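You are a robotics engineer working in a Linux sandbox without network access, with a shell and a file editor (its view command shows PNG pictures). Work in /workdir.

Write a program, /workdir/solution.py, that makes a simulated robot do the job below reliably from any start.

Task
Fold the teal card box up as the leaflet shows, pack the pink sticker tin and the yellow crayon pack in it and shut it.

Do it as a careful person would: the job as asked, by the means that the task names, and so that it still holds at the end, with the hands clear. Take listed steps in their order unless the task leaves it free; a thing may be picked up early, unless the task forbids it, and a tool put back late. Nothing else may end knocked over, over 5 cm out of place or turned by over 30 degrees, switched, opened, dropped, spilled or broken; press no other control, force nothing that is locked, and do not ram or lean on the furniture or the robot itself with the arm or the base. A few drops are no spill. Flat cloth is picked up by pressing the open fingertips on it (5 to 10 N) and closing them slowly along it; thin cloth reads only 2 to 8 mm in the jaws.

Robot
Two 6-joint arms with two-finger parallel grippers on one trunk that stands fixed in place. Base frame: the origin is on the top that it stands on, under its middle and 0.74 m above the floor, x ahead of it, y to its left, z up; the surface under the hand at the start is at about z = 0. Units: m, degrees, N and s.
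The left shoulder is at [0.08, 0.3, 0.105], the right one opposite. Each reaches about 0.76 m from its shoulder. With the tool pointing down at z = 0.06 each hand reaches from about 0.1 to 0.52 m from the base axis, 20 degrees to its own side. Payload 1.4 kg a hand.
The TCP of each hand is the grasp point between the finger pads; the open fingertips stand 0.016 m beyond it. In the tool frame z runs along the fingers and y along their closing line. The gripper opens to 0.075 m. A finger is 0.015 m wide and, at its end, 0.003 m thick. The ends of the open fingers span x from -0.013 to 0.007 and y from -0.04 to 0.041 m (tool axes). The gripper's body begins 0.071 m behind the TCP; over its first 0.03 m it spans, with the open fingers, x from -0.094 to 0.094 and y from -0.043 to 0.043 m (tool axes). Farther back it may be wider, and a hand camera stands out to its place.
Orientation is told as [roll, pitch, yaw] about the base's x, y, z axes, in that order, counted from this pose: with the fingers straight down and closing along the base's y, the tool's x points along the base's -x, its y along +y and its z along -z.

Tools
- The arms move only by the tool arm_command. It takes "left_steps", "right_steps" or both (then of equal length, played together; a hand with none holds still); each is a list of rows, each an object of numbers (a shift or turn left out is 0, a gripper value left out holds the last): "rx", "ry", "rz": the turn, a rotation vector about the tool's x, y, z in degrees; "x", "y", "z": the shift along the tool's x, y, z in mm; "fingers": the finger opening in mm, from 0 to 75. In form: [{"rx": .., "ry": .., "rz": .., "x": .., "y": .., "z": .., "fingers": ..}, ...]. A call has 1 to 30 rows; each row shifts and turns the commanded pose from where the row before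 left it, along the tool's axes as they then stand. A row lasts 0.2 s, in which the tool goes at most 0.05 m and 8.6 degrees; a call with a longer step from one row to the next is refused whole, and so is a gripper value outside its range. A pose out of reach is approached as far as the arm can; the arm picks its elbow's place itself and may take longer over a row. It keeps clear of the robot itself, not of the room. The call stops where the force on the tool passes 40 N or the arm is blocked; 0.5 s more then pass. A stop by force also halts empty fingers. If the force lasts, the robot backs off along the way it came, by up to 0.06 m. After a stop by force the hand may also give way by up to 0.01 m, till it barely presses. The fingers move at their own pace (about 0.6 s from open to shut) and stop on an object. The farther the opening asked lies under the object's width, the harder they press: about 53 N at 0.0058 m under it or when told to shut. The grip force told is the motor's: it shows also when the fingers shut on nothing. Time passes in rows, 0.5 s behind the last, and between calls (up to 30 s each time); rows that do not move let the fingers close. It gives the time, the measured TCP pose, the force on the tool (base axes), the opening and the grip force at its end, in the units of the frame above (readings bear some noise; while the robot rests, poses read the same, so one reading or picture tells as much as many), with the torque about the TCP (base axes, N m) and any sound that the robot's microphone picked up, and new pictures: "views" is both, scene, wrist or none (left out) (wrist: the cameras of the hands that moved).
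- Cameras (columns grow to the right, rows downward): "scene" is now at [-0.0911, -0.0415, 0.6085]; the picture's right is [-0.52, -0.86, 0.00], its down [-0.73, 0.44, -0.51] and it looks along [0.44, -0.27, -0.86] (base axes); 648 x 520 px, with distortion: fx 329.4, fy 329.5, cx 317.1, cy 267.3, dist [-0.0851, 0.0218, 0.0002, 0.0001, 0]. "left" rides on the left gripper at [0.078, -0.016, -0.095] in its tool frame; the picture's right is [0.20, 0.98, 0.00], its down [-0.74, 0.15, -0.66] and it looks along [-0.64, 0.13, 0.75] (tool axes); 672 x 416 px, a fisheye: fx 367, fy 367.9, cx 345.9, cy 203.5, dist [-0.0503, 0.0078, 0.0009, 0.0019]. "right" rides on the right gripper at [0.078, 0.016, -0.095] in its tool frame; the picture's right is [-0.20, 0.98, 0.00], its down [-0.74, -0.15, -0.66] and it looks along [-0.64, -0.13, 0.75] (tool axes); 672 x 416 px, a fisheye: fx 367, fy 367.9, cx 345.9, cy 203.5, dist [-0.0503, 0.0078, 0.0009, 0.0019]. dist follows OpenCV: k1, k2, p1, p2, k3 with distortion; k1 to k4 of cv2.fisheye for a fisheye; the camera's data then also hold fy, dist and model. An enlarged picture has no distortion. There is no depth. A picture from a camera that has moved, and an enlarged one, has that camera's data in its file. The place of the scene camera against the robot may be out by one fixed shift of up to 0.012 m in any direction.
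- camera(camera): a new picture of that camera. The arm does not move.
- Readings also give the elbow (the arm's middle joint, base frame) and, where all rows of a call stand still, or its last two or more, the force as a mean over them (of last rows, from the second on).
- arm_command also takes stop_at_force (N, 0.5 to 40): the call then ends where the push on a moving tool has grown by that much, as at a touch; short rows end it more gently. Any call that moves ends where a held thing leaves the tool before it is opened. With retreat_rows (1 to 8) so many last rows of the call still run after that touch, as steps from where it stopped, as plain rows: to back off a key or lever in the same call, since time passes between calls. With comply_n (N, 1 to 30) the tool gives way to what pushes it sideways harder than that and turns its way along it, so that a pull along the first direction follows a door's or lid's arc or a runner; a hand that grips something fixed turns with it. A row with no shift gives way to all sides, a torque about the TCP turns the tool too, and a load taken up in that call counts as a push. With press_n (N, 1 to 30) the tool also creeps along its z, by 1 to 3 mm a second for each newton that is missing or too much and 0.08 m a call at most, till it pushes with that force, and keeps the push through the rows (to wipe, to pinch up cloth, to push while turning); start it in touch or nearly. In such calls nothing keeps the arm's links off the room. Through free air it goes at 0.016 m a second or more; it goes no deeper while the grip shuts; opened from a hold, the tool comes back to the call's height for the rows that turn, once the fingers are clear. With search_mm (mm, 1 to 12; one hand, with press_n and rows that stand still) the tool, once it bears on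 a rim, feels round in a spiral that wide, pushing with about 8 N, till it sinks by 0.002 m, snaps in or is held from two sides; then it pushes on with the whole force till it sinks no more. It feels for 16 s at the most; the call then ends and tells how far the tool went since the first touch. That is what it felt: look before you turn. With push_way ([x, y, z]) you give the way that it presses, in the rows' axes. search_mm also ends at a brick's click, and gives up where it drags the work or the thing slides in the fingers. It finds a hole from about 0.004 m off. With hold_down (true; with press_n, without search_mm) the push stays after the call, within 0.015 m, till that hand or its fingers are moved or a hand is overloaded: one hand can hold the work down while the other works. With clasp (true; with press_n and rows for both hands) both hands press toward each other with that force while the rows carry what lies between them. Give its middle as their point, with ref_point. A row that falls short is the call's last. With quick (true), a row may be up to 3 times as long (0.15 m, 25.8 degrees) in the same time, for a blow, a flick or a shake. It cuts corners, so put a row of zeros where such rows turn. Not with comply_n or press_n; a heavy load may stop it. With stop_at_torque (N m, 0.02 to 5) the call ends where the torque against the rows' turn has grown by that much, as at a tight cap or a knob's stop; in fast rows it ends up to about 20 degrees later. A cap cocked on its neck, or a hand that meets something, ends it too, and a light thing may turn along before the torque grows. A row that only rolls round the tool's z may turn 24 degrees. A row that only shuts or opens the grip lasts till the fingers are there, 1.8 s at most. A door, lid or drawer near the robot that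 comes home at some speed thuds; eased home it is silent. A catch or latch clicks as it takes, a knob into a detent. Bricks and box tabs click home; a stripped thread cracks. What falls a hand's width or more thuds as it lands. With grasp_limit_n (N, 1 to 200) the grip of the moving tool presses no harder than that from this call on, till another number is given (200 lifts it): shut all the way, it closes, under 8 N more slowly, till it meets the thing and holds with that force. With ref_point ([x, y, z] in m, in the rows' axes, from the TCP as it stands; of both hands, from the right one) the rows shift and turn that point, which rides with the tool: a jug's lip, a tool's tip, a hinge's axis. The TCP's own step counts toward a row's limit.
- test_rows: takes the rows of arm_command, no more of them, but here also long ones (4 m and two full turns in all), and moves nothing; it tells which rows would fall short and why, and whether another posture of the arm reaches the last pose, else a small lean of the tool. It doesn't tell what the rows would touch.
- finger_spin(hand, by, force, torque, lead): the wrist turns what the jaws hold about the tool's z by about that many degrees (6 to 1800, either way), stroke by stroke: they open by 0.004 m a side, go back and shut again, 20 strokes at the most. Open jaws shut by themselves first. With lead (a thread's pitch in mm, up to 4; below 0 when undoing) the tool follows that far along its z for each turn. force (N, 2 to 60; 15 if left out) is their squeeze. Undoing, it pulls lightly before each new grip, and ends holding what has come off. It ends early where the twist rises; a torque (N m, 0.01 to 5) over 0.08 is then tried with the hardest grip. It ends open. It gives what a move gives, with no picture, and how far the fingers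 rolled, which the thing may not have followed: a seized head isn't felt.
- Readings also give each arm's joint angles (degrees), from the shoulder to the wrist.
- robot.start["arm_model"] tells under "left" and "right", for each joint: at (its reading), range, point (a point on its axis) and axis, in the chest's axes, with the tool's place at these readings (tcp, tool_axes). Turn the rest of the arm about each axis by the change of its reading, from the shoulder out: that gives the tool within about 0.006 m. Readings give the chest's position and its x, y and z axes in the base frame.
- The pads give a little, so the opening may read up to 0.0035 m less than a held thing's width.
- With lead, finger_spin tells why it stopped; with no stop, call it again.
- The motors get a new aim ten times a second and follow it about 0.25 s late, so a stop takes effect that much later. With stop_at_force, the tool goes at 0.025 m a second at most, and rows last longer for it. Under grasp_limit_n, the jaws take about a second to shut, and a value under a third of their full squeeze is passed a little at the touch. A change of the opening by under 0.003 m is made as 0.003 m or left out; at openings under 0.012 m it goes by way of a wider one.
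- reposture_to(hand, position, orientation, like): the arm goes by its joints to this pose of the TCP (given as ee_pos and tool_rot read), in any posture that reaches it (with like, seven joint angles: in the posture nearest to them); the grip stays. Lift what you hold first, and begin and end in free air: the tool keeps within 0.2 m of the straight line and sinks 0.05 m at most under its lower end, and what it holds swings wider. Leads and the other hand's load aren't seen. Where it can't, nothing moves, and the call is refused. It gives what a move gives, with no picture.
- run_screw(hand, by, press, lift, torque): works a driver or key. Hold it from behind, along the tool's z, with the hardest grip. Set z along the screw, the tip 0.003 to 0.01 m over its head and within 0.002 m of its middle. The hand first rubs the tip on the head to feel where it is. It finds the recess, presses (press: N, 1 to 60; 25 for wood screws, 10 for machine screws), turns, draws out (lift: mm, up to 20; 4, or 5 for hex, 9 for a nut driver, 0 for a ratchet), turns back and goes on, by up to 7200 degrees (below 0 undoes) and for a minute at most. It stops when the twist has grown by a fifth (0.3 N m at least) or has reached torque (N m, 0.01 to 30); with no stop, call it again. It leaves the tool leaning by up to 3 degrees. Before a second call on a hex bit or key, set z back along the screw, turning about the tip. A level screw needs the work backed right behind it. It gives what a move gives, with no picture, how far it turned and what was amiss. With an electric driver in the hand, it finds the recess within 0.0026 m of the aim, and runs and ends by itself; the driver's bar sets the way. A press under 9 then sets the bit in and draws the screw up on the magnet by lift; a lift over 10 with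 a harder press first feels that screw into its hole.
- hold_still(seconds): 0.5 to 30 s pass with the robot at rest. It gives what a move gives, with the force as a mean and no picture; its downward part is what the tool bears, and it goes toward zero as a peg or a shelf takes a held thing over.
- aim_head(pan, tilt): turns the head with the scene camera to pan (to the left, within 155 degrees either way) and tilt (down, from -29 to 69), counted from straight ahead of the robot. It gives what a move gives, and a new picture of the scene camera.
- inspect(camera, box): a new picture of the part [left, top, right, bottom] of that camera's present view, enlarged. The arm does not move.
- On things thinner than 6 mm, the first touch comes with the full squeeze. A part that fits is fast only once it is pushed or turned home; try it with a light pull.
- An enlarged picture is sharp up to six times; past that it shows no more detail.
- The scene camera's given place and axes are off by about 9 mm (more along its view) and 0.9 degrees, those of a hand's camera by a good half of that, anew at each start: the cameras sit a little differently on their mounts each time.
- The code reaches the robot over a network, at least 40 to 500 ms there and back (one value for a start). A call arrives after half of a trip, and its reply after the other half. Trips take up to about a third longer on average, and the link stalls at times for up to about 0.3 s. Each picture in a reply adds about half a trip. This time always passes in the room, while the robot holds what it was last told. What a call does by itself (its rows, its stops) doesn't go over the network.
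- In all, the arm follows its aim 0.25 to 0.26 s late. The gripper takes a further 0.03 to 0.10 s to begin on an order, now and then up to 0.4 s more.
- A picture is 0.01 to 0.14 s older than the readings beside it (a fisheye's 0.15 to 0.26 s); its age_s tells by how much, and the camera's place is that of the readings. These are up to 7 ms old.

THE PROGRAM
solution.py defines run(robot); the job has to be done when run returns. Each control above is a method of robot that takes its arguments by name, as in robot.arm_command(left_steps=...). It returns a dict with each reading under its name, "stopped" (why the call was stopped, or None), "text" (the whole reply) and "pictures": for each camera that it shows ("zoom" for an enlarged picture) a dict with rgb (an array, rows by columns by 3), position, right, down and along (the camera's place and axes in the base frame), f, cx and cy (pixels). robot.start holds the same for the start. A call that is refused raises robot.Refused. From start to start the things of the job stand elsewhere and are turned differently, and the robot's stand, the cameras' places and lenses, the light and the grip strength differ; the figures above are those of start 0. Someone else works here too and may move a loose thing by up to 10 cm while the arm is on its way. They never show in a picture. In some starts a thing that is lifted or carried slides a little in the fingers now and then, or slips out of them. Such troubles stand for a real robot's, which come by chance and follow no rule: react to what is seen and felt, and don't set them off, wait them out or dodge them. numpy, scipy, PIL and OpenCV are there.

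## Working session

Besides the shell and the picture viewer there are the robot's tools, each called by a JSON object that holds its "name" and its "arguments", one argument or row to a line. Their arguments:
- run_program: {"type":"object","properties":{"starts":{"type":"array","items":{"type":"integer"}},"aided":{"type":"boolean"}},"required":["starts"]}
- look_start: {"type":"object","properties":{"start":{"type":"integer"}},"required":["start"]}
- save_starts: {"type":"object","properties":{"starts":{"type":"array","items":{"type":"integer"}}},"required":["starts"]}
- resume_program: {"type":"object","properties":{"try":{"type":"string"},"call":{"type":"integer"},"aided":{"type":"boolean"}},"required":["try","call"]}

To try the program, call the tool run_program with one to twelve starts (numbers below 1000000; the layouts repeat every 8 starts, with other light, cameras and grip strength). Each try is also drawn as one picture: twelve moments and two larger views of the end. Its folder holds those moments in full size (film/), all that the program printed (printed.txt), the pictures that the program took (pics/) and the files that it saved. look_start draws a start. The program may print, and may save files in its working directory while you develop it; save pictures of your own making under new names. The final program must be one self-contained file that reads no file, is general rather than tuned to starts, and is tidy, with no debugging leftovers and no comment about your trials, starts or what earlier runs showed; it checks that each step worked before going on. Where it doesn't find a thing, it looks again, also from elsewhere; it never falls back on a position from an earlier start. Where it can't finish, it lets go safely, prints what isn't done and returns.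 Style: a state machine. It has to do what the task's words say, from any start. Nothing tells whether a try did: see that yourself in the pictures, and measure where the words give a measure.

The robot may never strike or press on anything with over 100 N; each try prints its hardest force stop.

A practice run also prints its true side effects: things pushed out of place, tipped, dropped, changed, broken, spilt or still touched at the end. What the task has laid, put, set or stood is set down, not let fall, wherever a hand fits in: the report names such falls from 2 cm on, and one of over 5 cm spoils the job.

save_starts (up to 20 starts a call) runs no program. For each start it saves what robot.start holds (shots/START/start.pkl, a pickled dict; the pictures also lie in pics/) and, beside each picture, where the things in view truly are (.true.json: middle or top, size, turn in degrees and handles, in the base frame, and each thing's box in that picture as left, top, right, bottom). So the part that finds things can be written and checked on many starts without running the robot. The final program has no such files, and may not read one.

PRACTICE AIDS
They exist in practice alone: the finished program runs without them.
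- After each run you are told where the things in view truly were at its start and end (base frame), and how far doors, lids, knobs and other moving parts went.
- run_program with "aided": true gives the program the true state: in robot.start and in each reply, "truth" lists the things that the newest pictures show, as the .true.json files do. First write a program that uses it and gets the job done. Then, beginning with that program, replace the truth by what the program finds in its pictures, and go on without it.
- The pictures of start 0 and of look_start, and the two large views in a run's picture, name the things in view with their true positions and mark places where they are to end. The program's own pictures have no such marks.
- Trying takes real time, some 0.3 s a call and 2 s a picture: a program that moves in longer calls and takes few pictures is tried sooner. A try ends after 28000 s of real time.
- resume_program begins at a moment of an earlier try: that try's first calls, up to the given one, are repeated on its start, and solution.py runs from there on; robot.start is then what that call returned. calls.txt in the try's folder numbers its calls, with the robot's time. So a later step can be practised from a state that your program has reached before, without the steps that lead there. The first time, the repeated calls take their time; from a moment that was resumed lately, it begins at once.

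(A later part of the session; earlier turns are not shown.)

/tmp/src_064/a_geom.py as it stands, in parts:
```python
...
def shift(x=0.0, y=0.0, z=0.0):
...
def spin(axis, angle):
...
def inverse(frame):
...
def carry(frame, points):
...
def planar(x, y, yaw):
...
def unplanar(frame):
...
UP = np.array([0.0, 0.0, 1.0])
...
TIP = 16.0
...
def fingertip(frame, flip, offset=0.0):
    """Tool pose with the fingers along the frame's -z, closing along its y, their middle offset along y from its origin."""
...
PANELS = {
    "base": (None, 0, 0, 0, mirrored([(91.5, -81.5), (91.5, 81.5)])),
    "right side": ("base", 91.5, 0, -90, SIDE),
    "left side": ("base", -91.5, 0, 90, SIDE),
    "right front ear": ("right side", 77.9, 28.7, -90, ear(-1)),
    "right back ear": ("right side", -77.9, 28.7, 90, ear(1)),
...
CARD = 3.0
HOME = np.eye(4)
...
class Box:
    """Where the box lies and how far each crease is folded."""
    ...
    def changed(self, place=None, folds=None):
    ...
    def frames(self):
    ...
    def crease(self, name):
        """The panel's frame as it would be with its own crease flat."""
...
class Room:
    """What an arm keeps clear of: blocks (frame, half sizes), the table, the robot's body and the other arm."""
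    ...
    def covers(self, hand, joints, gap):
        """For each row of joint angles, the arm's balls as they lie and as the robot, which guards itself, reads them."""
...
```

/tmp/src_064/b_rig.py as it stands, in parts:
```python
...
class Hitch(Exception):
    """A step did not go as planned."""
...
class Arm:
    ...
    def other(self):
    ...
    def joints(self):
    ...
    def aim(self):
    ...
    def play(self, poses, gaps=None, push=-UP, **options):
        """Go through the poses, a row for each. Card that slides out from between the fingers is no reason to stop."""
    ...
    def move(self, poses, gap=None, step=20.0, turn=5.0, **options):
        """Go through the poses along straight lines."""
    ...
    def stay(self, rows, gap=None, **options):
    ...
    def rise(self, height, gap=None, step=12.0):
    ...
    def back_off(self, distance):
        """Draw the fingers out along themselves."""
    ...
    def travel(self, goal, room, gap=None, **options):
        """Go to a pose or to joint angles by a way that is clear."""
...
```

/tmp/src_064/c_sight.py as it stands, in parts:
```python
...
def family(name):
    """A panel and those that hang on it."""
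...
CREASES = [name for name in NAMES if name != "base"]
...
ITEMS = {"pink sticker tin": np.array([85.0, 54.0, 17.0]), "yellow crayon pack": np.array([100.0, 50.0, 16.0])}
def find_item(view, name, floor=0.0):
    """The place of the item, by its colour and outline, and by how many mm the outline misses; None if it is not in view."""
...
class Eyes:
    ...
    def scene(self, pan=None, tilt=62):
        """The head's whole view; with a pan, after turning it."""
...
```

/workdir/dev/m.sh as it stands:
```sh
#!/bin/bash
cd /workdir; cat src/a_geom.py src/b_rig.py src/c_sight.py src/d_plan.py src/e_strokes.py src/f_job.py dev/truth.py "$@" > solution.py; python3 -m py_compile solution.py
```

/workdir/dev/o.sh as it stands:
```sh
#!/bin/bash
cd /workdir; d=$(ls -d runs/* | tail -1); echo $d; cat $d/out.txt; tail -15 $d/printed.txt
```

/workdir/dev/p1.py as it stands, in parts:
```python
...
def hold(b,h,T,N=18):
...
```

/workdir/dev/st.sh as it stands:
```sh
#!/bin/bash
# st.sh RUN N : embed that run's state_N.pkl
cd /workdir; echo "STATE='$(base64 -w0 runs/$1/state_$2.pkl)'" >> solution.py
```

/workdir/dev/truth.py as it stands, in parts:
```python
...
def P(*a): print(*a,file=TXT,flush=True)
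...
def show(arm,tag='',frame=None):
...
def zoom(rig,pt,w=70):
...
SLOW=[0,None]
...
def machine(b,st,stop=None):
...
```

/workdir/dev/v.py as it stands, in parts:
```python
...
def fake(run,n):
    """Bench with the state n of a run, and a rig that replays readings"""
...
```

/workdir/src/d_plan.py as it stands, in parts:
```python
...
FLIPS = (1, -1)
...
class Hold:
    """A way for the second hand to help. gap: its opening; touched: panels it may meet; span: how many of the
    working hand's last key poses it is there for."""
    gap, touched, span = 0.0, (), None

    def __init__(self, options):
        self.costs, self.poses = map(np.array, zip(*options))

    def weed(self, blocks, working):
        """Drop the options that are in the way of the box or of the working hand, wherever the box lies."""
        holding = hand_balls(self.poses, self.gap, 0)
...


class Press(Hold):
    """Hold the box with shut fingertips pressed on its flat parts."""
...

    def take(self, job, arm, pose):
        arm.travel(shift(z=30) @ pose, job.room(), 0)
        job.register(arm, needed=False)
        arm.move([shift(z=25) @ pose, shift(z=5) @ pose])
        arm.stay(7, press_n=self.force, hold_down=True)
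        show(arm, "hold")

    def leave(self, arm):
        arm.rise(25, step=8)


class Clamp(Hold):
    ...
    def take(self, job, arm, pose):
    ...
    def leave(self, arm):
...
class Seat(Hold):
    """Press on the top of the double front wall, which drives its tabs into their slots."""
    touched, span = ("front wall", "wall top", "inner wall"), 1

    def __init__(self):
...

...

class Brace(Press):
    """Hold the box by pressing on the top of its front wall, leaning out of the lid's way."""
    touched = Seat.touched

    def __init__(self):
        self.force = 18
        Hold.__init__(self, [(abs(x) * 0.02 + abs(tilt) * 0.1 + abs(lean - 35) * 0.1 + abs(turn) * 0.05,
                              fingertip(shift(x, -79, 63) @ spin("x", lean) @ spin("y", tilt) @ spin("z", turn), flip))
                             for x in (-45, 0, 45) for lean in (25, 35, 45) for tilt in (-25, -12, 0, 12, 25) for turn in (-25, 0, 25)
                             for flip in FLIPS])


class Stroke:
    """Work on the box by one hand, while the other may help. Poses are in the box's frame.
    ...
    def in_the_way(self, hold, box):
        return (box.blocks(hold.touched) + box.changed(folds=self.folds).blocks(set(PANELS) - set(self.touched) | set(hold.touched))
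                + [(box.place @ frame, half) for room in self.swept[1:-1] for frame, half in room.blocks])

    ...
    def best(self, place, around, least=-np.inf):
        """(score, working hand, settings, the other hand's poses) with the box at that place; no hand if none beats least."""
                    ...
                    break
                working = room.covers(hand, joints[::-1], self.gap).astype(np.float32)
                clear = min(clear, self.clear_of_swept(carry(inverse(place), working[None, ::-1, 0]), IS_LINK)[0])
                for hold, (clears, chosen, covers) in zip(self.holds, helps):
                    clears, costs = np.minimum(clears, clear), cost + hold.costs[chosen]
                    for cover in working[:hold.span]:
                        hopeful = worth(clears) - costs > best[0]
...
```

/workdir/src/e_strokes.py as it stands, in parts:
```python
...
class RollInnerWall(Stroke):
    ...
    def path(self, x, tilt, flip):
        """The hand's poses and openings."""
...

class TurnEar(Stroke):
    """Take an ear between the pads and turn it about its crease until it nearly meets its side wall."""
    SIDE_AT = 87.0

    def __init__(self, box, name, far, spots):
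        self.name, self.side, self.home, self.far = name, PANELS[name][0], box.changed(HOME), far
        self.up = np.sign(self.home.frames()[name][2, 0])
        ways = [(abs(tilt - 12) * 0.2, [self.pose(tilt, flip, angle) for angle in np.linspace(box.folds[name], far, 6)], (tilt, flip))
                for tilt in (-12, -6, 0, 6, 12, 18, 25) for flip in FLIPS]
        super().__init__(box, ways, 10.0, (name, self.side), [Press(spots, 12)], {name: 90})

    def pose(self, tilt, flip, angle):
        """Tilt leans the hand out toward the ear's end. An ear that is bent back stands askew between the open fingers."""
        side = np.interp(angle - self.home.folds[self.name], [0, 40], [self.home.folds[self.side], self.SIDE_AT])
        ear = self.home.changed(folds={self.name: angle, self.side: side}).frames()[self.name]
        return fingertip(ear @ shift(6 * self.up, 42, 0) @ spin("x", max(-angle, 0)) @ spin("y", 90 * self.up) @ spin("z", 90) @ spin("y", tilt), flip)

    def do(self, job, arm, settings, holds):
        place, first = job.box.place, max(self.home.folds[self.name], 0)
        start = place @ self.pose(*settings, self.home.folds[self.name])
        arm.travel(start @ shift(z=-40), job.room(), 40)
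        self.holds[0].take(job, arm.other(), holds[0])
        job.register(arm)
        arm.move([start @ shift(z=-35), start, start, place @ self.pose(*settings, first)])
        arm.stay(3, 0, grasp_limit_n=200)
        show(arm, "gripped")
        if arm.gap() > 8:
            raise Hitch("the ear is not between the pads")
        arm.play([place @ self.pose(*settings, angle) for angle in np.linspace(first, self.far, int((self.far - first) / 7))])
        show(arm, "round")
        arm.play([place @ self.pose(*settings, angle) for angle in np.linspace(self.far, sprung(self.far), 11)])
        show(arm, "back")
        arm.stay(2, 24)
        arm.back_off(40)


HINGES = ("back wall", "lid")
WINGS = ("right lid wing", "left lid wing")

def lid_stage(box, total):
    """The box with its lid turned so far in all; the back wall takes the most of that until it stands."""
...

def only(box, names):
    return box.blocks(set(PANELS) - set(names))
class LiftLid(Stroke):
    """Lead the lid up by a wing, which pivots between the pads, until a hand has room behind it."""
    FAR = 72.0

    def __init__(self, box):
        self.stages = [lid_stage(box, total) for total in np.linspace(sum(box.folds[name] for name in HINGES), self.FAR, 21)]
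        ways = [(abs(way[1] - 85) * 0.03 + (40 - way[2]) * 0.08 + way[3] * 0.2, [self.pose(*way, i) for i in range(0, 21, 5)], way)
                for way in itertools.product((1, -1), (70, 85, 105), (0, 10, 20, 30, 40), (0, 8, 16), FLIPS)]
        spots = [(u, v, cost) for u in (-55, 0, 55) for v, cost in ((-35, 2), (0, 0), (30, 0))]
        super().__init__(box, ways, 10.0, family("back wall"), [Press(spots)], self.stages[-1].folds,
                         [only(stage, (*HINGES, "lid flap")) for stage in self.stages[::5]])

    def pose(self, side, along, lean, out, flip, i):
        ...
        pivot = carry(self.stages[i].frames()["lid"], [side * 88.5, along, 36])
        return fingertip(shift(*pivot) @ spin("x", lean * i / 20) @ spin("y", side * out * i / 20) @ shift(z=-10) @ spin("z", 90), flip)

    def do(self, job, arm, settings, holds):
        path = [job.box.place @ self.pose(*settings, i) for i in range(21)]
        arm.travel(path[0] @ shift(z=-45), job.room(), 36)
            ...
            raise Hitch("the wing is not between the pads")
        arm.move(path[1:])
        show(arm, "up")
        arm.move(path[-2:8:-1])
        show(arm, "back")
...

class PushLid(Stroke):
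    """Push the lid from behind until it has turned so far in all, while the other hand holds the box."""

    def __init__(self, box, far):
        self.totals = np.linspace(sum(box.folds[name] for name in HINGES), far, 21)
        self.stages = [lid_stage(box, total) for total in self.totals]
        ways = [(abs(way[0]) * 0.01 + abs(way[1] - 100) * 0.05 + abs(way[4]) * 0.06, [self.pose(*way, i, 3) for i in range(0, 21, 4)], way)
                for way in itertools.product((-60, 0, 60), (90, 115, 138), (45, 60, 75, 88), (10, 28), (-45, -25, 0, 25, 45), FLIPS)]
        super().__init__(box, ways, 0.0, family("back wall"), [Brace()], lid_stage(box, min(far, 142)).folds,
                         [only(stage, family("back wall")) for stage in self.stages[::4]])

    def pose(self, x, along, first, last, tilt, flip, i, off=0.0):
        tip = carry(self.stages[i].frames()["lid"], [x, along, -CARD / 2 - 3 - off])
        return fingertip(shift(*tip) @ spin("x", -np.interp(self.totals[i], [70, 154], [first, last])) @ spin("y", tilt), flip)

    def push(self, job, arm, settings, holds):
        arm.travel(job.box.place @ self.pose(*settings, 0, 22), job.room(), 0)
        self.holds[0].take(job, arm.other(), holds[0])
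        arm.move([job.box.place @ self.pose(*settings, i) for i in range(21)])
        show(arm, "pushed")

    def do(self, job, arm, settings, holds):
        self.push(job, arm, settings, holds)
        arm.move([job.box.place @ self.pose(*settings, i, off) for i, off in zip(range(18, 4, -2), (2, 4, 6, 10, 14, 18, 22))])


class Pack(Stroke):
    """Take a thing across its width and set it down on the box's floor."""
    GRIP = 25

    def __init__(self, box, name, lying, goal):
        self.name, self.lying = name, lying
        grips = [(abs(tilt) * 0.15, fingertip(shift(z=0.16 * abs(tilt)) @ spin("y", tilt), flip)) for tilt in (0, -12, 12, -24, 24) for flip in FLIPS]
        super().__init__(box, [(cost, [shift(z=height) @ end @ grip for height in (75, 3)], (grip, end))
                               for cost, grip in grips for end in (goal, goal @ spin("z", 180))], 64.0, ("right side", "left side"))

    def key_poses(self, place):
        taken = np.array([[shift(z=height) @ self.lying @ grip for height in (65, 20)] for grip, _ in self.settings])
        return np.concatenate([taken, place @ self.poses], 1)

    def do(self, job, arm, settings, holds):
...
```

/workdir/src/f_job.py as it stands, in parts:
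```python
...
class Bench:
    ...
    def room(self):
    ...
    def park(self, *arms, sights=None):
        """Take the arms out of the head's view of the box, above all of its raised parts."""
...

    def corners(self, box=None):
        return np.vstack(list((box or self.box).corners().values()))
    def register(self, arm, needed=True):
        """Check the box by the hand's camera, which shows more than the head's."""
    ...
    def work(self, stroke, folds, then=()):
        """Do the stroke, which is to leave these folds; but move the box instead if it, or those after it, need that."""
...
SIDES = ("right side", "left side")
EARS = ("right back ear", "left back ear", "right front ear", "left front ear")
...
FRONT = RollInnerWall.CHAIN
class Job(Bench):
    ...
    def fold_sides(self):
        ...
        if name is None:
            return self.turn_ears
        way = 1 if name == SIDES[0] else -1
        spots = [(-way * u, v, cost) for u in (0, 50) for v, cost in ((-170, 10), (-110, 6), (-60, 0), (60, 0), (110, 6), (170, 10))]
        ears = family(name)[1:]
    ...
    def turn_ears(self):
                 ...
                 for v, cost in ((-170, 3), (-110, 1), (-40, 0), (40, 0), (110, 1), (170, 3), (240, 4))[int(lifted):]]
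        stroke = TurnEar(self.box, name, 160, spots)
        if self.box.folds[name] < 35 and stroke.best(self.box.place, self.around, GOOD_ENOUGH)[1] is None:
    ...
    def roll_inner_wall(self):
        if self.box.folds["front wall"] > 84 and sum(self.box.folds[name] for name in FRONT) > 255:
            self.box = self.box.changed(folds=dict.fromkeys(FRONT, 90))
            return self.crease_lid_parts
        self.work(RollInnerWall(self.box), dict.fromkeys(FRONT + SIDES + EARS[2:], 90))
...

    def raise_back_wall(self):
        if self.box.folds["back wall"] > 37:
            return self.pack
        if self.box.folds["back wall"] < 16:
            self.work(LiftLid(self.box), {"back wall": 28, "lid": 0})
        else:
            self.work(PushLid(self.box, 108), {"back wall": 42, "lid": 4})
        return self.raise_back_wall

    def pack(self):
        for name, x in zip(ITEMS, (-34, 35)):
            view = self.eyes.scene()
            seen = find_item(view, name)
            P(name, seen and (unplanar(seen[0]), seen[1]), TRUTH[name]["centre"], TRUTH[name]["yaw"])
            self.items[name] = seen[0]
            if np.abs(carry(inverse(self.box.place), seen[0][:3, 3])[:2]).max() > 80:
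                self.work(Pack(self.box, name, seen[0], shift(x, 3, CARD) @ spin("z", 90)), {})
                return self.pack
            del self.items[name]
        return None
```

```bash
cd /workdir; python3 - <<'E'
p='src/d_plan.py'; s=open(p).read()
s=s.replace('''span: how many of the
    working hand's last key poses it is there for."""
    gap, touched, span = 0.0, (), None''','''span: which of the
    working hand's key poses it is there for."""
    gap, touched, span = 0.0, (), slice(None)''')
s=s.replace('''("front wall", "wall top", "inner wall"), 1''','''("front wall", "wall top", "inner wall"), slice(-1, None)''')
a=s.index('class Brace'); b=s.index('class Stroke')
s=s[:a]+'''class Brace(Press):
    """Hold the box by pressing on the top of its front wall, leaning out of the lid's way."""
    touched, span, force = Seat.touched, slice(5), 12

    def __init__(self):
        Hold.__init__(self, [(abs(x) * 0.04 + abs(tilt) * 0.1 + lean * 0.1 + abs(turn) * 0.05,
                              fingertip(shift(x, -79, 62) @ spin("x", lean) @ spin("y", tilt) @ spin("z", turn), flip))
                             for x in (-40, 0, 40) for lean in (10, 16, 22) for tilt in (-14, 0, 14) for turn in (-45, -22, 0, 22, 45)
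                             for flip in FLIPS])


'''+s[b:]
s=s.replace("for room in self.swept[1:-1] for","for room in self.swept[hold.span] for")
s=s.replace("room.covers(hand, joints[::-1], self.gap)","room.covers(hand, joints, self.gap)").replace("working[None, ::-1, 0]","working[None, :, 0]").replace("for cover in working[:hold.span]:","for cover in working[hold.span][::-1]:")
open(p,'w').write(s)

p='src/e_strokes.py'; s=open(p).read()
a=s.index('def lid_stage'); b=s.index('def only')
s=s[:a]+'''def lid_stages(box, far, bend):
    """The box as its lid turns that far in all; bend: the lid's own crease at the time when the back wall stands."""
    wall, lid = (box.folds[name] for name in HINGES)
    totals = np.linspace(wall + lid, far, 21)
    walls = np.interp(totals, [wall + lid, 90 + max(bend, lid + 3)], [wall, 90])
    return [box.changed(HOME, dict(zip(HINGES, (wall, total - wall)))) for total, wall in zip(totals, walls)]


'''+s[b:]
s=s.replace("[lid_stage(box, total) for total in np.linspace(sum(box.folds[name] for name in HINGES), self.FAR, 21)]","lid_stages(box, self.FAR, 6)")
s=s.replace("arm.move(path[-2:8:-1])","arm.move(path[-2:10:-1])")
a=s.index('class PushLid'); b=s.index('class Pack')
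s=s[:a]+'''class PushLid(Stroke):
    """Push the lid from behind until the back wall stands, while the other hand holds the box."""
    FAR, ALONG = 128.0, (95, 115, 138)

    def __init__(self, box):
        self.stages = lid_stages(box, self.FAR, 35)
        ways = [(abs(way[0]) * 0.02 + abs(way[1] - 105) * 0.05 + abs(way[3]) * 0.06 + abs(way[2] - 60) * 0.02, self.key_poses_of(*way), way)
                for way in itertools.product((-45, 0, 45), self.ALONG, (45, 60, 75, 88), (-45, -25, -12, 0, 12, 25, 45), FLIPS)]
        super().__init__(box, ways, 0.0, family("back wall"), [Brace()], self.stages[-1].folds,
                         [only(stage, family("back wall")) for stage in self.stages[::5]])

    def key_poses_of(self, *way):
        return [self.pose(*way, i, 3) for i in range(0, 21, 5)]

    def pose(self, x, along, lean, tilt, flip, i, off=0.0):
        stage = self.stages[i]
        lean = np.interp(stage.folds["back wall"] + stage.folds["lid"], [70, 140], [lean, 42])
        tip = carry(stage.frames()["lid"], [x, along, -CARD / 2 - 3 - off])
        return fingertip(shift(*tip) @ spin("x", -lean) @ spin("y", tilt), flip)

    def push(self, job, arm, settings, holds):
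        arm.travel(job.box.place @ self.pose(*settings, 0, 22), job.room(), 0)
        self.holds[0].take(job, arm.other(), holds[0])
        arm.move([job.box.place @ self.pose(*settings, i) for i in range(21)])
        show(arm, "pushed")

    def do(self, job, arm, settings, holds):
        self.push(job, arm, settings, holds)
        arm.move([job.box.place @ self.pose(*settings, i, off) for i, off in zip(range(18, -1, -3), (0, 0, 2, 5, 10, 16, 22))])


class ShutLid(PushLid):
    """Push the lid over until its wings have entered; then reach round its corner, pinch the flap in, and press it home.

    One fingertip stays on the lid throughout.
    """
    FAR, ALONG = 140.0, (106,)
    # The lid's angle, the hand's lean toward the front, its opening.
    REACH = ((56, -42, 0), (58, -42, 40), (59, -38, 75), (60, -15, 75), (62, 6, 75))
    HOME_RUN = ((78, -3, 75), (84, -14, 75), (88, -14, 75))

    def key_poses_of(self, *way):
        return super().key_poses_of(*way) + [self.astride(way, *station) for station in (self.REACH[-1], (77, 14, 46), self.HOME_RUN[-1])]

    def astride(self, way, angle, lean, gap):
        x, along, _, tilt, flip = way
        tip = carry(self.stages[-1].changed(folds={"lid": angle}).frames()["lid"], [x, along, -CARD / 2])
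        return fingertip(shift(*tip) @ spin("x", lean) @ spin("y", np.interp(lean, [-42, -15], [tilt, np.clip(tilt, -25, 25)])), flip, -gap / 2)

    def follow(self, arm, place, way, stations):
        stations = np.vstack([np.linspace(a, b, 5)[1:] for a, b in zip(stations, stations[1:])])
        arm.play([place @ self.astride(way, *station) for station in stations], list(stations[:, 2]))

    def do(self, job, arm, settings, holds):
        place = job.box.place
        self.push(job, arm, settings, holds)
        self.holds[0].leave(arm.other())
        arm.other().move([shift(*place[:3, 1] * -45 + 15 * UP) @ arm.other().aim()])
        show(arm, "left")
        self.follow(arm, place, settings, ((50, -42, 0), *self.REACH))
        show(arm, "astride")
        zoom(job.rig, place[:3, 3], 110)
        for limit in (3, 5, 7):
            arm.stay(8, 0, grasp_limit_n=limit)
            show(arm, "pinch")
        gap = arm.gap()
        arm.play([place @ self.astride(settings, angle, angle - 57, gap) for angle in np.linspace(63, 78, 8)])
        show(arm, "entered")
        zoom(job.rig, place[:3, 3], 110)
        arm.stay(1, gap + 4, grasp_limit_n=200)
        self.follow(arm, place, settings, ((78, 21, gap + 4), (78, 12, 70), *self.HOME_RUN))
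        for force in (6, 12, 18):
            arm.stay(6, press_n=force)
            show(arm, "press")
        arm.rise(40)
        show(arm, "SET")


'''+s[b:]
open(p,'w').write(s)
p='src/f_job.py'; s=open(p).read()
a=s.index('    def raise_back_wall')
s=s[:a]+'''    def raise_back_wall(self):
        if self.box.folds["back wall"] > 30:
            return self.pack
        if sum(self.box.folds[name] for name in HINGES) < 15:
            self.work(LiftLid(self.box), {"back wall": 20, "lid": 0})
        else:
            self.work(PushLid(self.box), {"back wall": 35, "lid": 19})
        return self.raise_back_wall

    def pack(self):
        for name, x in zip(ITEMS, (-34, 35)):
            lying = self.locate(name)
            if np.abs(carry(inverse(self.box.place), lying[:3, 3])[:2]).max() > 80:
                self.work(Pack(self.box, name, lying, shift(x, 3, CARD) @ spin("z", 90)), {})
                return self.pack
        return self.shut

    def shut(self):
        if self.box.folds["lid"] > 80:
            return None
        self.work(ShutLid(self.box), {"back wall": 90, "lid": 90})
        return None
'''
s=s.replace('''    def corners(self, box=None):''','''    def locate(self, name):
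        """Find where a thing lies now; if the arms hide it or it is out of the picture, look again otherwise."""
        hint = self.items.get(name)
        for pan in (None, None, -35, -35, 35, 35):
            seen = find_item(self.eyes.scene(pan), name)
            P("   locate", name, pan, seen and (unplanar(seen[0]), round(seen[1], 1)), TRUTH[name]["centre"], TRUTH[name]["yaw"])
            if seen and seen[1] < 3:
                break
            hint = seen[0] if seen else hint
            if hint is not None:
                self.park(sights=carry(hint, [(u, v, 10) for u in (-70, 0, 70) for v in (-70, 0, 70)]))
        else:
            seen = None
        if pan is not None:
            self.eyes.scene(0)
        if seen is None:
            raise Hitch(f"the {name} is not in view")
        self.items[name] = seen[0]
        return seen[0]

    def corners(self, box=None):''')
open(p,'w').write(s)
E
cat > /tmp/x.py <<'E'
def main(b):
    b.loose=[n for n in CREASES if n not in FRONT+SIDES+EARS[2:]]
    machine(b,b.raise_back_wall,'shut')
    SLOW[0]=4
    machine(b,b.shut)
E
dev/m.sh /tmp/x.py; cat > /tmp/t.py <<'E'
from v import *
b,S=fake('062_start6',633)
def tab(n,s,yaws=(-60,-30,0,30,180)):
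    print(n,len(s.costs),s.best(b.box.place,b.around)[:3])
    for yaw in yaws: print('%4d'%yaw,' '.join('%5.0f%s'%(r[0],(r[1] or ' ')[0]) for x in (220,280,340) for y in (-160,-80,0,80) for r in [s.best(planar(x,y,yaw),Room([],b.rig.offsets),-99)]))
tab('lift',LiftLid(b.box)); tab('push',PushLid(b.box.changed(folds={'back wall':20,'lid':0}))); tab('shut',ShutLid(b.box.changed(folds={'back wall':35,'lid':19})))
E
dev/py.sh /tmp/t.py
```

```text
lift 96 (np.float64(14.35), 'left', (-1, 70, 20, 8, -1))
 -60    15l    15l    13l    12l    15l    13l    13l    13l    15l     5l    13l    13l
 -30    12l    14l    14l    16l    13l    14l    15l    14l    12l    14l    15l    14l
   0     3l     3l     6l     8l     5l    10l    12l     8l    -0l    10l    11l    12l
  30   -99      4l     1l   -99    -18r     1l     5l   -99    -89r   -99      1l     5l
 180    10r     7r     8r   -44r    12r     8r     9r    10r     8r    11r    10r     4r
push 156 (np.float64(7.100531095738312), 'left', (0, 138, 60, -25, 1))
 -60   -24l   -35l   -99    -99     -5l   -99    -99    -99    -99    -99    -99    -99 
 -30     4l    10l     7l   -99     10l    10l     6l   -99     10l     7l     6l   -99 
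   0     9l     5l    -7l    -1l    11l    11l    10l     6l    12l    11l    11l     7l
  30     5l   -99    -99    -99      6l   -59l   -99    -99      8l     7l   -74l   -90l
 180   -99     -5r   -49r     5r   -99      6r    10r    10r     1r     7r    11r    11r
shut 112 (np.float64(11.243646216622814), 'left', (0, 106, 75, -25, 1))
 -60   -16l    10l     3l   -99      8l    10l     2l   -99      2l   -99    -99    -99 
 -30   -99     10l     9l     4l   -99     11l     8l     8l   -99     11l    10l     8l
   0   -99    -99      5l   -16l   -99    -99     10l    10l   -99    -99     11l    11l
  30   -99    -99    -99    -99    -99    -99    -99    -99    -99    -99    -99    -19l
 180   -99    -64r     2r   -99      7r    10r    10r   -99     10r    11r    11r   -99 
```

```bash
cd /workdir; dev/st.sh 062_start6 633
```

```text
(no output)
```

{"name": "resume_program", "arguments": {
  "try": "062_start6",
  "call": 633,
  "aided": true
}}

```text
start 6: the program ran to its end; ended at 1863 s after 201 calls; force stops 0; side effects: none; picture: runs/066_start6/film.png
truly, at the start (base frame, m): teal card box middle [0.214, -0.122, 0.002], turned 1.0 degrees; pink sticker tin middle [0.169, -0.439, 0.009], turned 30.0 degrees; teal card box inside top [0.214, -0.12, 0.003], turned 1.0 degrees; yellow crayon pack middle [0.328, -0.404, 0.008], turned 32.0 degrees; teal card box right lid wing middle [0.321, 0.099, 0.002], turned to 0.0 degrees (shut 90.0, open 0.0); teal card box lid flap middle [0.211, 0.196, 0.002], turned to 0.0 degrees (shut 90.0, open 0.0); teal card box lid middle [0.212, 0.095, 0.002], turned to 0.0 degrees (shut 90.0, open 0.0); teal card box right back ear middle [0.334, -0.013, 0.002], turned to 0.0 degrees (shut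 90.0, open 0.0); card box leaflet middle [0.515, -0.027, 0.133], turned -98.0 degrees; teal card box left lid wing middle [0.102, 0.097, 0.002], turned to 0.0 degrees (shut 90.0, open 0.0); teal card box back wall middle [0.213, -0.011, 0.002], turned to -0.0 degrees (shut 90.0, open 0.0); teal card box inner wall middle [0.216, -0.297, 0.002], turned to -0.0 degrees (shut 90.0, open 0.0); teal card box wall top middle [0.216, -0.265, 0.002], turned to -0.0 degrees (shut 90.0, open 0.0); teal card box left front ear middle [0.095, -0.231, 0.002], turned to -0.0 degrees (shut 90.0, open 0.0); teal card box right side middle [0.335, -0.12, 0.002], turned to -0.0 degrees (shut 90.0, open 0.0); teal card box front wall middle [0.215, -0.232, 0.002], turned to -0.0 degrees (shut 90.0, open 0.0)
truly, at the end (base frame, m): teal card box middle [0.26, 0.035, 0.002], turned -14.0 degrees; pink sticker tin middle [0.169, -0.439, 0.009], turned 30.0 degrees; teal card box inside top [0.26, 0.036, 0.003], turned -14.0 degrees; yellow crayon pack middle [0.328, -0.404, 0.008], turned 32.0 degrees; teal card box lid flap middle [0.322, 0.287, 0.114], turned to 89.6 degrees (shut 90.0, open 0.0); teal card box left lid wing middle [0.222, 0.247, 0.077], turned to 87.6 degrees (shut 90.0, open 0.0); teal card box lid middle [0.309, 0.233, 0.056], turned to 10.7 degrees (shut 90.0, open 0.0); teal card box right lid wing middle [0.393, 0.204, 0.077], turned to 86.5 degrees (shut 90.0, open 0.0); teal card box back wall middle [0.286, 0.141, 0.01], turned to 17.9 degrees (shut 90.0, open 0.0); teal card box left back ear middle [0.218, 0.13, 0.031], turned to 82.2 degrees (shut 90.0, open 0.0); teal card box right back ear middle [0.342, 0.101, 0.031], turned to 78.5 degrees (shut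 90.0, open 0.0); teal card box wall top middle [0.241, -0.041, 0.061], turned to 74.5 degrees (shut 90.0, open 0.0); teal card box front wall middle [0.241, -0.045, 0.031], turned to 89.7 degrees (shut 90.0, open 0.0); teal card box left side middle [0.17, 0.057, 0.031], turned to 88.5 degrees (shut 90.0, open 0.0); teal card box inner wall middle [0.242, -0.038, 0.033], turned to 104.6 degrees (shut 90.0, open 0.0); teal card box right side middle [0.35, 0.013, 0.031], turned to 88.4 degrees (shut 90.0, open 0.0)
truly, parts that move: teal card box right lid wing turns from 90 (shut) to 0 (open) degrees: 0 at the start, 0 to 86.5 on the way, 86.5 at the end; teal card box lid flap turns from 90 (shut) to 0 (open) degrees: 0 at the start, 0 to 97.8 on the way, 89.6 at the end; teal card box lid turns from 90 (shut) to 0 (open) degrees: 0 at the start, -5.2 to 27.6 on the way, 10.7 at the end; teal card box right back ear turns from 90 (shut) to 0 (open) degrees: 0 at the start, 0 to 88 on the way, 78.5 at the end; teal card box left lid wing turns from 90 (shut) to 0 (open) degrees: 0 at the start, 0 to 90.8 on the way, 87.6 at the end; teal card box back wall turns from 90 (shut) to 0 (open) degrees: -0 at the start, -0.1 to 71.6 on the way, 17.9 at the end; teal card box inner wall turns from 90 (shut) to 0 (open) degrees: -0 at the start, -0 to 104.6 on the way, 104.6 at the end; teal card box wall top turns from 90 (shut) to 0 (open) degrees: -0 at the start, -0 to 88.8 on the way, 74.5 at the end
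```

```bash
cd /workdir; dev/o.sh | cut -c1-180
```

```text
runs/066_start6
    at [260.   5. -21.] err [-7.9  4.   1.4]  | ls=89 rbe=78 lfe=90 lbe=81 fw=90 wt=89 iw=90 rlw=86 llw=91 lf=93 | STATE 634
-- LiftLid  14.4 left (-1, 70, 20, 8, -1) [-0. -0.] call 634
   hold r tip [-2.9  0.   3.3] lag [-2.9  0.  -0.1] F [ 3.  -3.6 18.6] gap 0.0 box 260 5 -21 0 rs=91
   gripped l tip [-89.3 210.   27.4] lag [-0.8  0.2 -0.1] F [-1.4 -0.6 -0.7] gap 2.7 box 260 5 -21 0 rs=91
   up l tip [-91.6 101.2 124.8] lag [-6.5  6.4  1.1] F [-1.4  5.5 -4.5] gap 2.7 box 259 6 -21 0 llw=85 l=-5 lbe=88 bw=72 wt=77 rbe=88 iw=102 rs=88
   back l tip [-90.5 158.   98.2] lag [-5.4 -3.  -1. ] F [ 0.3 -2.9  0.9] gap 2.7 box 259 6 -21 0 llw=88 l=11 lbe=84 bw=35 wt=77 rbe=84 iw=102 rs=88
   look 419 0.94 at [259.   6. -21.] err [-8.3  4.6  1.5] wt+13 iw-12 | rs=88 wt=77 iw=102 bw=20 llw=88 | STATE 653
-- PushLid  7.0 left (0, 138, 60, -25, 1) [  0. -79.] call 653
   register right 82 0.88 [-2.  11.1 -9.2]
   hold r tip [ -3.4 -59.3  42.3] lag [0.6 4.2 0.3] F [ 0.3 -0.   2.4] gap 0.0 box 254 -10 -19 0 l=-2
   pushed l tip [ -0.1  26.8 170.5] lag [-0.5  0.1 -0.8] F [0.3 1.5 0.5] gap 0.0 box 250 -19 -19 0 
   look 454 0.92 at [250. -20. -19.] err [-8.6  2.6  1.3] lbe-3 wt+13 iw-12 rlw+4 | bw=15 | STATE 667
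-- PushLid  8.3 left (0, 138, 75, -25, 1) [ -0. -79.] call 667
   hold r tip [ -1.  -80.9  60.9] lag [3.3 8.5 0.2] F [-1.6 -3.1 12.2] gap 0.0 box 256 -11 -18 0 rfe=91
   pushed l tip [ -2.6 -10.5 170.1] lag [ 1.   1.  -1.1] F [-0.3  0.6 -0.5] gap 0.0 box 257 -10 -18 0 l=28 bw=19 rfe=91
   look 426 0.96 at [259.  -8. -17.] err [-8.1  4.8  1.2] wt+13 iw-12 | rfe=90 bw=1 l=5 lf=85 | STATE 683
-- LiftLid  14.0 left (-1, 85, 10, 8, -1) [-0. -0.] call 683
   hold r tip [-2.2 -1.4  3.2] lag [-2.2 -1.4 -0. ] F [ 1.4 -4.6 19.6] gap 0.0 box 259 -8 -17 0 
   gripped l tip [-88.2 221.7  37.4] lag [-0.7  1.5  0.6] F [-0.   0.4  0.1] gap 2.7 box 259 -7 -17 0 llw=90
   up l tip [-88.6 110.1 139.2] lag [-4.5 12.1  2.6] F [ 0.9  1.7 -1.3] gap 3.1 box 258 -5 -16 0 llw=85 l=-2 lbe=88 bw=68 rbe=88
   back l tip [-87.8 163.4 107. ] lag [-3.8 -3.3 -2.9] F [ 1.2 -2.8  1.5] gap 2.7 box 258 -5 -16 0 l=25 bw=27 rbe=82
   look 442 0.94 at [258.  -5. -16.] err [-8.2  3.8  1.1] wt+14 iw-13 | bw=19 l=8 | STATE 702
-- PushLid  9.7 left (45, 138, 75, -25, 1) [  0. -79.] call 702
   hold r tip [ -0.7 -79.8  58.3] lag [-1.9  7.3  0. ] F [ 0.8 -3.2 12.5] gap 0.0 box 259 3 -16 0 
   pushed l tip [ 44.9  -6.3 171.8] lag [-1.4  1.5  0.6] F [ 0.   0.7 -0.7] gap 0.0 box 259 3 -16 0 l=10 bw=16
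   look 438 0.96 at [259.   4. -16.] err [-8.1  3.5  1.4] wt+14 iw-13 | bw=6 l=2 lf=91 | STATE 716
-- LiftLid  14.0 left (-1, 85, 10, 8, -1) [-0. -0.] call 716
   hold r tip [-1.5  0.3  3.3] lag [-1.5  0.4 -0. ] F [ 1.5 -4.6 17.4] gap 0.0 box 259 4 -16 0 
   gripped l tip [-89.1 218.7  46.2] lag [-0.6  0.3  0.1] F [ 0.4 -0.7  0.3] gap 2.7 box 259 4 -16 0 llw=90
   up l tip [-87.9 108.7 138.7] lag [-4.  11.   1.3] F [-0.9  4.1 -3.5] gap 3.1 box 258 6 -15 0 llw=86 l=-5 lbe=88 bw=70 rbe=88
   back l tip [-87.2 157.2 110.4] lag [-3.8 -6.9 -3.1] F [-0.6 -3.6  0.2] gap 2.7 box 258 6 -15 0 l=24 bw=31 rbe=83
   look 454 0.92 at [258.   6. -15.] err [-8.   4.6  1.3] wt+15 iw-14 bw+4 rlw+5 | bw=21 l=9 | STATE 735
-- PushLid  11.5 left (45, 138, 75, -25, 1) [ -0. -79.] call 735
   hold r tip [ -0.7 -80.3  57.9] lag [-1.   3.8 -0. ] F [ 1.2 -3.  12.1] gap 0.0 box 259 11 -15 0 
   pushed l tip [ 43.7  -2.5 170.3] lag [-1.6  2.4 -0.9] F [-1.   0.1 -1.1] gap 0.0 box 259 11 -15 0 bw=18
   look 454 0.95 at [259.  13. -15.] err [-8.8  2.6  1.2] wt+15 iw-14 rlw+3 | bw=10 l=1 | STATE 749
-- LiftLid  14.0 left (-1, 85, 10, 8, -1) [ 0. -0.] call 749
   hold r tip [-0.1 -1.2  3.2] lag [-0.1 -1.2 -0. ] F [ 4.  -4.  19.2] gap 0.0 box 259 13 -15 0 
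   gripped l tip [-88.9 217.8  55.8] lag [-0.4  3.3 -0.2] F [-0.4  0.2 -0.1] gap 2.7 box 259 13 -15 0 llw=90
   up l tip [-90.5 111.  139.8] lag [-3.9 15.6  2.2] F [-1.1  3.4 -1.8] gap 3.1 box 259 15 -15 0 llw=85 l=-2 lbe=88 bw=67 rbe=88
   back l tip [-89.8 154.9 114.3] lag [-2.6 -3.4 -2.2] F [-0.2 -3.3  1.5] gap 2.7 box 259 15 -15 0 l=23 bw=32 rbe=83
   look 445 0.94 at [259.  15. -15.] err [-9.5  2.9  1.2] wt+15 iw-14 rlw+3 | bw=19 l=9 | STATE 768
-- PushLid  8.1 left (0, 138, 60, -25, 1) [  0. -79.] call 768
   hold r tip [ -2.9 -79.4  57.4] lag [-3.4  5.7 -0. ] F [ 1.7 -4.  14.1] gap 0.0 box 260 21 -15 0 
   pushed l tip [ -0.8  -3.9 171. ] lag [-1.3  1.9 -0.2] F [ 0.4 -0.1  2.8] gap 0.0 box 260 21 -15 0 bw=17
   look 456 0.95 at [260.  22. -15.] err [-8.9  3.6  1.4] wt+15 iw-14 | bw=9 l=1 | STATE 782
-- LiftLid  14.0 left (-1, 85, 10, 8, -1) [0. 0.] call 782
   hold r tip [-0.5 -3.1  3.1] lag [-0.7 -2.1 -0. ] F [ 3.1 -3.3 19.1] gap 0.0 box 260 23 -15 0 
   gripped l tip [-88.8 218.6  52. ] lag [-0.6  3.5 -0.5] F [-0.3  0.4  0.6] gap 2.7 box 260 23 -15 0 llw=90
   up l tip [-90.9 110.7 139.6] lag [-4.3 15.2  2. ] F [-0.7  5.4 -4.2] gap 3.1 box 260 24 -15 0 llw=86 lbe=88 bw=66 rbe=88
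   back l tip [-89.5 155.5 112.1] lag [-2.6 -3.3 -3.4] F [ 1.2 -2.8  2.1] gap 2.7 box 260 25 -15 0 l=25 bw=30 rbe=82
   look 477 0.94 at [260.  25. -15.] err [-9.6  2.9  1.5] wt+15 iw-14 rlw+3 | bw=18 l=10 | STATE 801
-- PushLid  7.2 left (0, 138, 60, -25, 1) [  0. -79.] call 801
   hold r tip [ -2.7 -77.7  58.8] lag [-1.7  7.5 -0. ] F [ 0.3 -4.2 13. ] gap 0.0 box 261 31 -14 0 
   pushed l tip [  1.4  -3.6 169.7] lag [ 0.6  3.2 -1.5] F [-0.5  0.5 -0.7] gap 0.0 box 261 32 -14 0 l=12 bw=16
   look 423 0.96 at [261.  33. -14.] err [-8.6  4.3  0.9] wt+15 iw-14 | bw=6 l=4 | STATE 815
-- LiftLid  14.0 left (-1, 85, 10, 8, -1) [0. 0.] call 815
   hold r tip [-1.7  0.6  3.1] lag [-1.7  0.6 -0.1] F [ 1.  -3.8 17.1] gap 0.0 box 261 33 -14 0 
   gripped l tip [-89.1 220.6  45.3] lag [-0.6  3.3 -1.8] F [ 0.2  0.1 -0.7] gap 2.7 box 261 33 -14 0 llw=90
   up l tip [-89.5 110.8 137.7] lag [-3.6 12.7  0.8] F [ 0.   3.1 -2.8] gap 3.1 box 260 34 -14 0 llw=85 l=2 lbe=88 bw=66 rbe=88
   back l tip [-89.4 160.6 109.6] lag [-3.1 -1.7 -3.6] F [-0.5 -2.6  0.8] gap 2.7 box 260 35 -14 0 l=24 bw=30 rbe=82
   look 440 0.93 at [260.  35. -14.] err [-8.8  3.8  1.4] wt+16 iw-15 | bw=18 l=11 | STATE 834
Traceback (most recent call last):
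  File "solution.py", line 2076, in run
    try: main(begin(robot))
         ~~~~^^^^^^^^^^^^^^
  File "solution.py", line 2107, in main
    machine(b,b.raise_back_wall,'shut')
    ~~~~~~~^^^^^^^^^^^^^^^^^^^^^^^^^^^^
  File "solution.py", line 2100, in machine
    try: st=st()
            ~~^^
  File "solution.py", line 1982, in raise_back_wall
    self.work(PushLid(self.box), {"back wall": 35, "lid": 19})
    ~~~~~~~~~^^^^^^^^^^^^^^^^^^^^^^^^^^^^^^^^^^^^^^^^^^^^^^^^^
  File "solution.py", line 1888, in work
    self.count(f"{type(stroke).__name__} {list(folds)}", 6)
    ~~~~~~~~~~^^^^^^^^^^^^^^^^^^^^^^^^^^^^^^^^^^^^^^^^^^^^^
  File "solution.py", line 1894, in count
    raise Stuck(f"{what} failed {most} times")
<run_path>.Stuck: PushLid ['back wall', 'lid'] failed 6 times
```

```bash
cd /workdir; python3 - <<'E'
p='src/e_strokes.py'; s=open(p).read()
a=s.index('class TurnEar'); b=s.index('HINGES = ')
s=s[:a]+'''class TurnEar(Stroke):
    """Sweep an ear round with one finger while the other passes outside its side wall, and pinch the two together."""
    RADIUS, ROUND = 37.0, 150.0

    def __init__(self, box, name, pinch, spots):
        self.name, self.pinch = name, pinch
        self.crease = box.changed(HOME, {PANELS[name][0]: 87}).crease(name)
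        self.up, self.first = np.sign(self.crease[2, 0]), box.folds[name] - 28
        ways = [(abs(tilt) * 0.2, [self.station(tilt, flip, angle)[0] for angle in np.linspace(self.first, self.ROUND, 4)], (tilt, flip))
                for tilt in (-24, -16, -8, 0, 8, 16, 24) for flip in FLIPS]
        super().__init__(box, ways, 30.0, (name, PANELS[name][0]), [Press(spots, 14)], {name: 90})

    def station(self, tilt, flip, angle, gap=None):
        """The hand's pose and opening with the ear at that angle."""
        along, inward = carry(spin("x", angle), [0, self.RADIUS, 0])[1:]
        inner = inward - np.interp(angle, [0, 90, 150], [9.5, 4, -1.5])
        inner, outer = (inner, min(inner, np.interp(angle, [120, 150], [-20, -8]))) if gap is None else (gap - CARD / 2, -CARD / 2)
        middle = shift(7 * self.up, along + 8 * math.sin(math.radians(angle)), (inner + outer) / 2)
        return fingertip(self.crease @ middle @ spin("y", 90 * self.up) @ spin("z", 90) @ spin("y", tilt), flip), inner - outer

    def do(self, job, arm, settings, holds):
        stations = [self.station(*settings, angle) for angle in np.arange(self.ROUND, self.first - 8, -8)[::-1]]
        stations += [self.station(*settings, angle, gap) for angle, gap in ((156, 22), (162, self.pinch), (162, self.pinch))]
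        poses, gaps = [job.box.place @ pose for pose, _ in stations], [gap for _, gap in stations]
        arm.travel(poses[0] @ shift(z=-40), job.room(), gaps[0])
        self.holds[0].take(job, arm.other(), holds[0])
        arm.move([poses[0]])
        arm.play(poses, gaps, grasp_limit_n=30)
        arm.stay(2)
        show(arm, "round")
        arm.play(poses[-3:-16:-1], gaps[-3:-16:-1], grasp_limit_n=200)
        show(arm, "back")
        arm.back_off(40)


'''+s[b:]
s=s.replace('''        self.stages = lid_stages(box, self.FAR, 6)
''','''        self.stages = lid_stages(box, self.FAR, 6) + [box.changed(HOME, dict(zip(HINGES, bent))) for bent in self.THEN]
''').replace('''    FAR = 72.0
''','''    FAR, THEN = 72.0, ((62, 12), (52, 22), (42, 33), (32, 43), (22, 53), (22, 42), (22, 32), (21, 24))
''').replace('''only(stage, (*HINGES, "lid flap")) for stage in self.stages[::5]]''','''only(stage, (*HINGES, "lid flap")) for stage in self.stages[::5]]''')
s=s.replace("[self.pose(*way, i) for i in range(0, 21, 5)], way)\n                for way in itertools.product((1, -1)","[self.pose(*way, i) for i in range(0, 26, 5)], way)\n                for way in itertools.product((1, -1)")
s=s.replace('''        return fingertip(shift(*pivot) @ spin("x", lean * i / 20) @ spin("y", side * out * i / 20) @''','''        part = min(i, 20) / 20
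        return fingertip(shift(*pivot) @ spin("x", lean * part - 7 * max(i - 25, 0)) @ spin("y", side * out * part) @''')
s=s.replace("path = [job.box.place @ self.pose(*settings, i) for i in range(21)]","path = [job.box.place @ self.pose(*settings, i) for i in range(len(self.stages))]")
s=s.replace('''        arm.move(path[1:])
        show(arm, "up")
        arm.move(path[-2:10:-1])''','''        arm.move(path[1:21])
        show(arm, "up")
        arm.move(path[21:26])
        show(arm, "bent")
        arm.move(path[26:])''')
s=s.replace("[Press(spots)], self.stages[-1].folds,","[Press(spots)], self.stages[20].folds,")
s=s.replace("(95, 115, 138)","(95, 110, 124)")
open(p,'w').write(s)

p='src/d_plan.py'; s=open(p).read()
s=s.replace('''    def take(self, job, arm, pose):
        arm.travel(shift(z=30) @ pose, job.room(), 0)
        job.register(arm, needed=False)
        arm.move([shift(z=25) @ pose, shift(z=5) @ pose])
        arm.stay(7, press_n=self.force, hold_down=True)
        show(arm, "hold")
''','''    def take(self, job, arm, pose):
        arm.travel(shift(z=30) @ pose, job.room(), 0)
        if not self.touched:
            job.register(arm, needed=False)
        arm.move([shift(z=25) @ pose, shift(z=5) @ pose])
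        arm.stay(7, press_n=self.force, hold_down=True)
        show(arm, "hold")
        if (arm.pose() - pose)[2, 3] < -11:
            raise Hitch("the holding hand has missed the box")
''')
open(p,'w').write(s)
p='src/f_job.py'; s=open(p).read()
a=s.index('        stroke = TurnEar('); b=s.index('        return self.turn_ears\n\n    def raise_front')
s=s[:a]+'''        pinch, rest = (20, 84) if name in EARS[2:] else (4, 89)
        self.work(TurnEar(self.box, name, pinch, spots), {name: rest})
'''+s[b:]
s=s.replace('''        if sum(self.box.folds[name] for name in HINGES) < 15:
            self.work(LiftLid(self.box), {"back wall": 20, "lid": 0})''','''        if sum(self.box.folds[name] for name in HINGES) < 30:
            self.work(LiftLid(self.box), {"back wall": 19, "lid": 22})''')
s=s.replace('''            self.box = self.box.changed(folds=dict.fromkeys(FRONT, 90))
''','''            locked = FRONT + SIDES + EARS[2:]
            self.box, self.loose = self.box.changed(folds=dict.fromkeys(locked, 90)), [name for name in CREASES if name not in locked]
''')
open(p,'w').write(s)
E
cat > /tmp/x.py <<'E'
def main(b):
    b.loose=[n for n in CREASES if n not in FRONT+SIDES+EARS[2:]]
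    for n in EARS[:2]:
        SLOW[0]=5
        b.work(TurnEar(b.box,n,4,[(u,v,0) for u in (-50,0,50) for v in (-30,170)]),{n:89})
    SLOW[0]=0
    b.raise_back_wall()
    SLOW[0]=5
    b.raise_back_wall()
    SLOW[0]=0
    if b.box.folds['back wall']<30: return
    machine(b,b.pack,'shut')
    SLOW[0]=4
    machine(b,b.shut)
E
dev/m.sh /tmp/x.py; cat > /tmp/t.py <<'E'
from v import *
b,S=fake('062_start6',633)
def tab(n,s,yaws=(-60,-30,0,30,180)):
    print(n,len(s.costs),s.best(b.box.place,b.around)[:3])
    for yaw in yaws: print('%4d'%yaw,' '.join('%5.0f%s'%(r[0],(r[1] or ' ')[0]) for x in (220,280,340) for y in (-160,-80,0,80) for r in [s.best(planar(x,y,yaw),Room([],b.rig.offsets),-99)]))
tab('lift',LiftLid(b.box),(-30,0)); tab('push',PushLid(b.box.changed(folds={'back wall':19,'lid':22})),(-30,0))
B=Box(b.box.place,{'right side':86,'left side':86}|dict.fromkeys(EARS,-25))
for n in EARS:
    s=TurnEar(B,n,4,[(u, v, cost) for u in (-50, 0, 50) for v, cost in ((-170, 3), (-110, 1), (-40, 0), (40, 0), (110, 1), (170, 3), (240, 4))]); tab(n,s,(-30,0,30))
for a in (-50,0,45,90,120,150): p,g=s.station(0,1,a); print(a,carry(p,[0,0,TIP]),p[:3,1],g)
E
dev/py.sh /tmp/t.py
```

```text
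lift 92 (np.float64(14.35), 'left', (-1, 70, 20, 8, -1))
 -30    12l    14l    14l    16l    13l    14l    15l    14l    12l    14l    15l    14l
   0    -1l    -2l     3l     8l     1l     6l    12l     8l    -5l     5l     8l    12l
push 250 (np.float64(13.948885325801143), 'left', (0, 95, 75, -25, 1))
 -30     8l    15l    13l     6l    15l    14l    11l    10l    15l    14l    11l    10l
   0    15l    15l     0l   -86l    17l    16l    14l    13l    17l    16l    15l    14l
right back ear 14 (np.float64(-8.034002577095634), 'left', (0, -1))
 -30    18r    18l    20l    20l    18r    18r    16l    20l    14r    13r   -14r   -99 
   0    13l    19l    19l    19l    17r    17l    19l    20l    16r    14l    17l    20l
  30    19l    19l    19l    19l    17l    19l    19l    19l    17r    17l    19l    19l
left back ear 14 (np.float64(19.606192452566965), 'left', (0, -1))
 -30    17l    19l    19l   -10l    19l    19l    20l    20l    19l    19l    20l    20l
   0    12r    14r    14r   -77r    19l    19l    19l    11r    17l    19l    19l    19l
  30   -99    -89r   -86l    14r    11r    15r    19l    19l    17r    18l    19l    19l
right front ear 14 (np.float64(19.765311104910715), 'right', (0, -1))
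 -30    19r    19r    19r    19r    19r    19r    19r    19r    19r    19r    19r    17r
   0    12r    20r    20r    20r    20r    20r    20r    18r    20r    20r    18r    14r
  30    20r    20r    20r    18r    20r    20r    16r    15l    18r   -99    -26l    12l
left front ear 14 (np.float64(19.0), 'right', (0, -1))
 -30   -99     18r   -57r   -99    -99     16r    20l    15l     6l    18r    18l    20l
   0   -99    -99     11r    13r   -99    -46r    19r    19r    19r    19r    19r    19r
  30   -44r   -66r    18r    19r    20r    20r    20r    19r    19r    20r    20r    19r
-50 [-131.2  -95.6   35.2] [ 1.  -0.   0.1] 0.0
0 [-108.1 -114.9   36.4] [ 1.  -0.   0.1] 10.5
45 [ -93.7 -109.7   37.1] [ 1.  -0.   0.1] 39.41295090390226
90 [-86.9 -85.9  37.5] [ 1.  -0.   0.1] 53.0
120 [-88.  -66.3  37.4] [ 1.  -0.   0.1] 50.79293994002423
150 [-87.4 -49.9  37.5] [ 1.  -0.   0.1] 27.999999999999996
```

```bash
cd /workdir; dev/st.sh 062_start6 633
```

```text
(no output)
```

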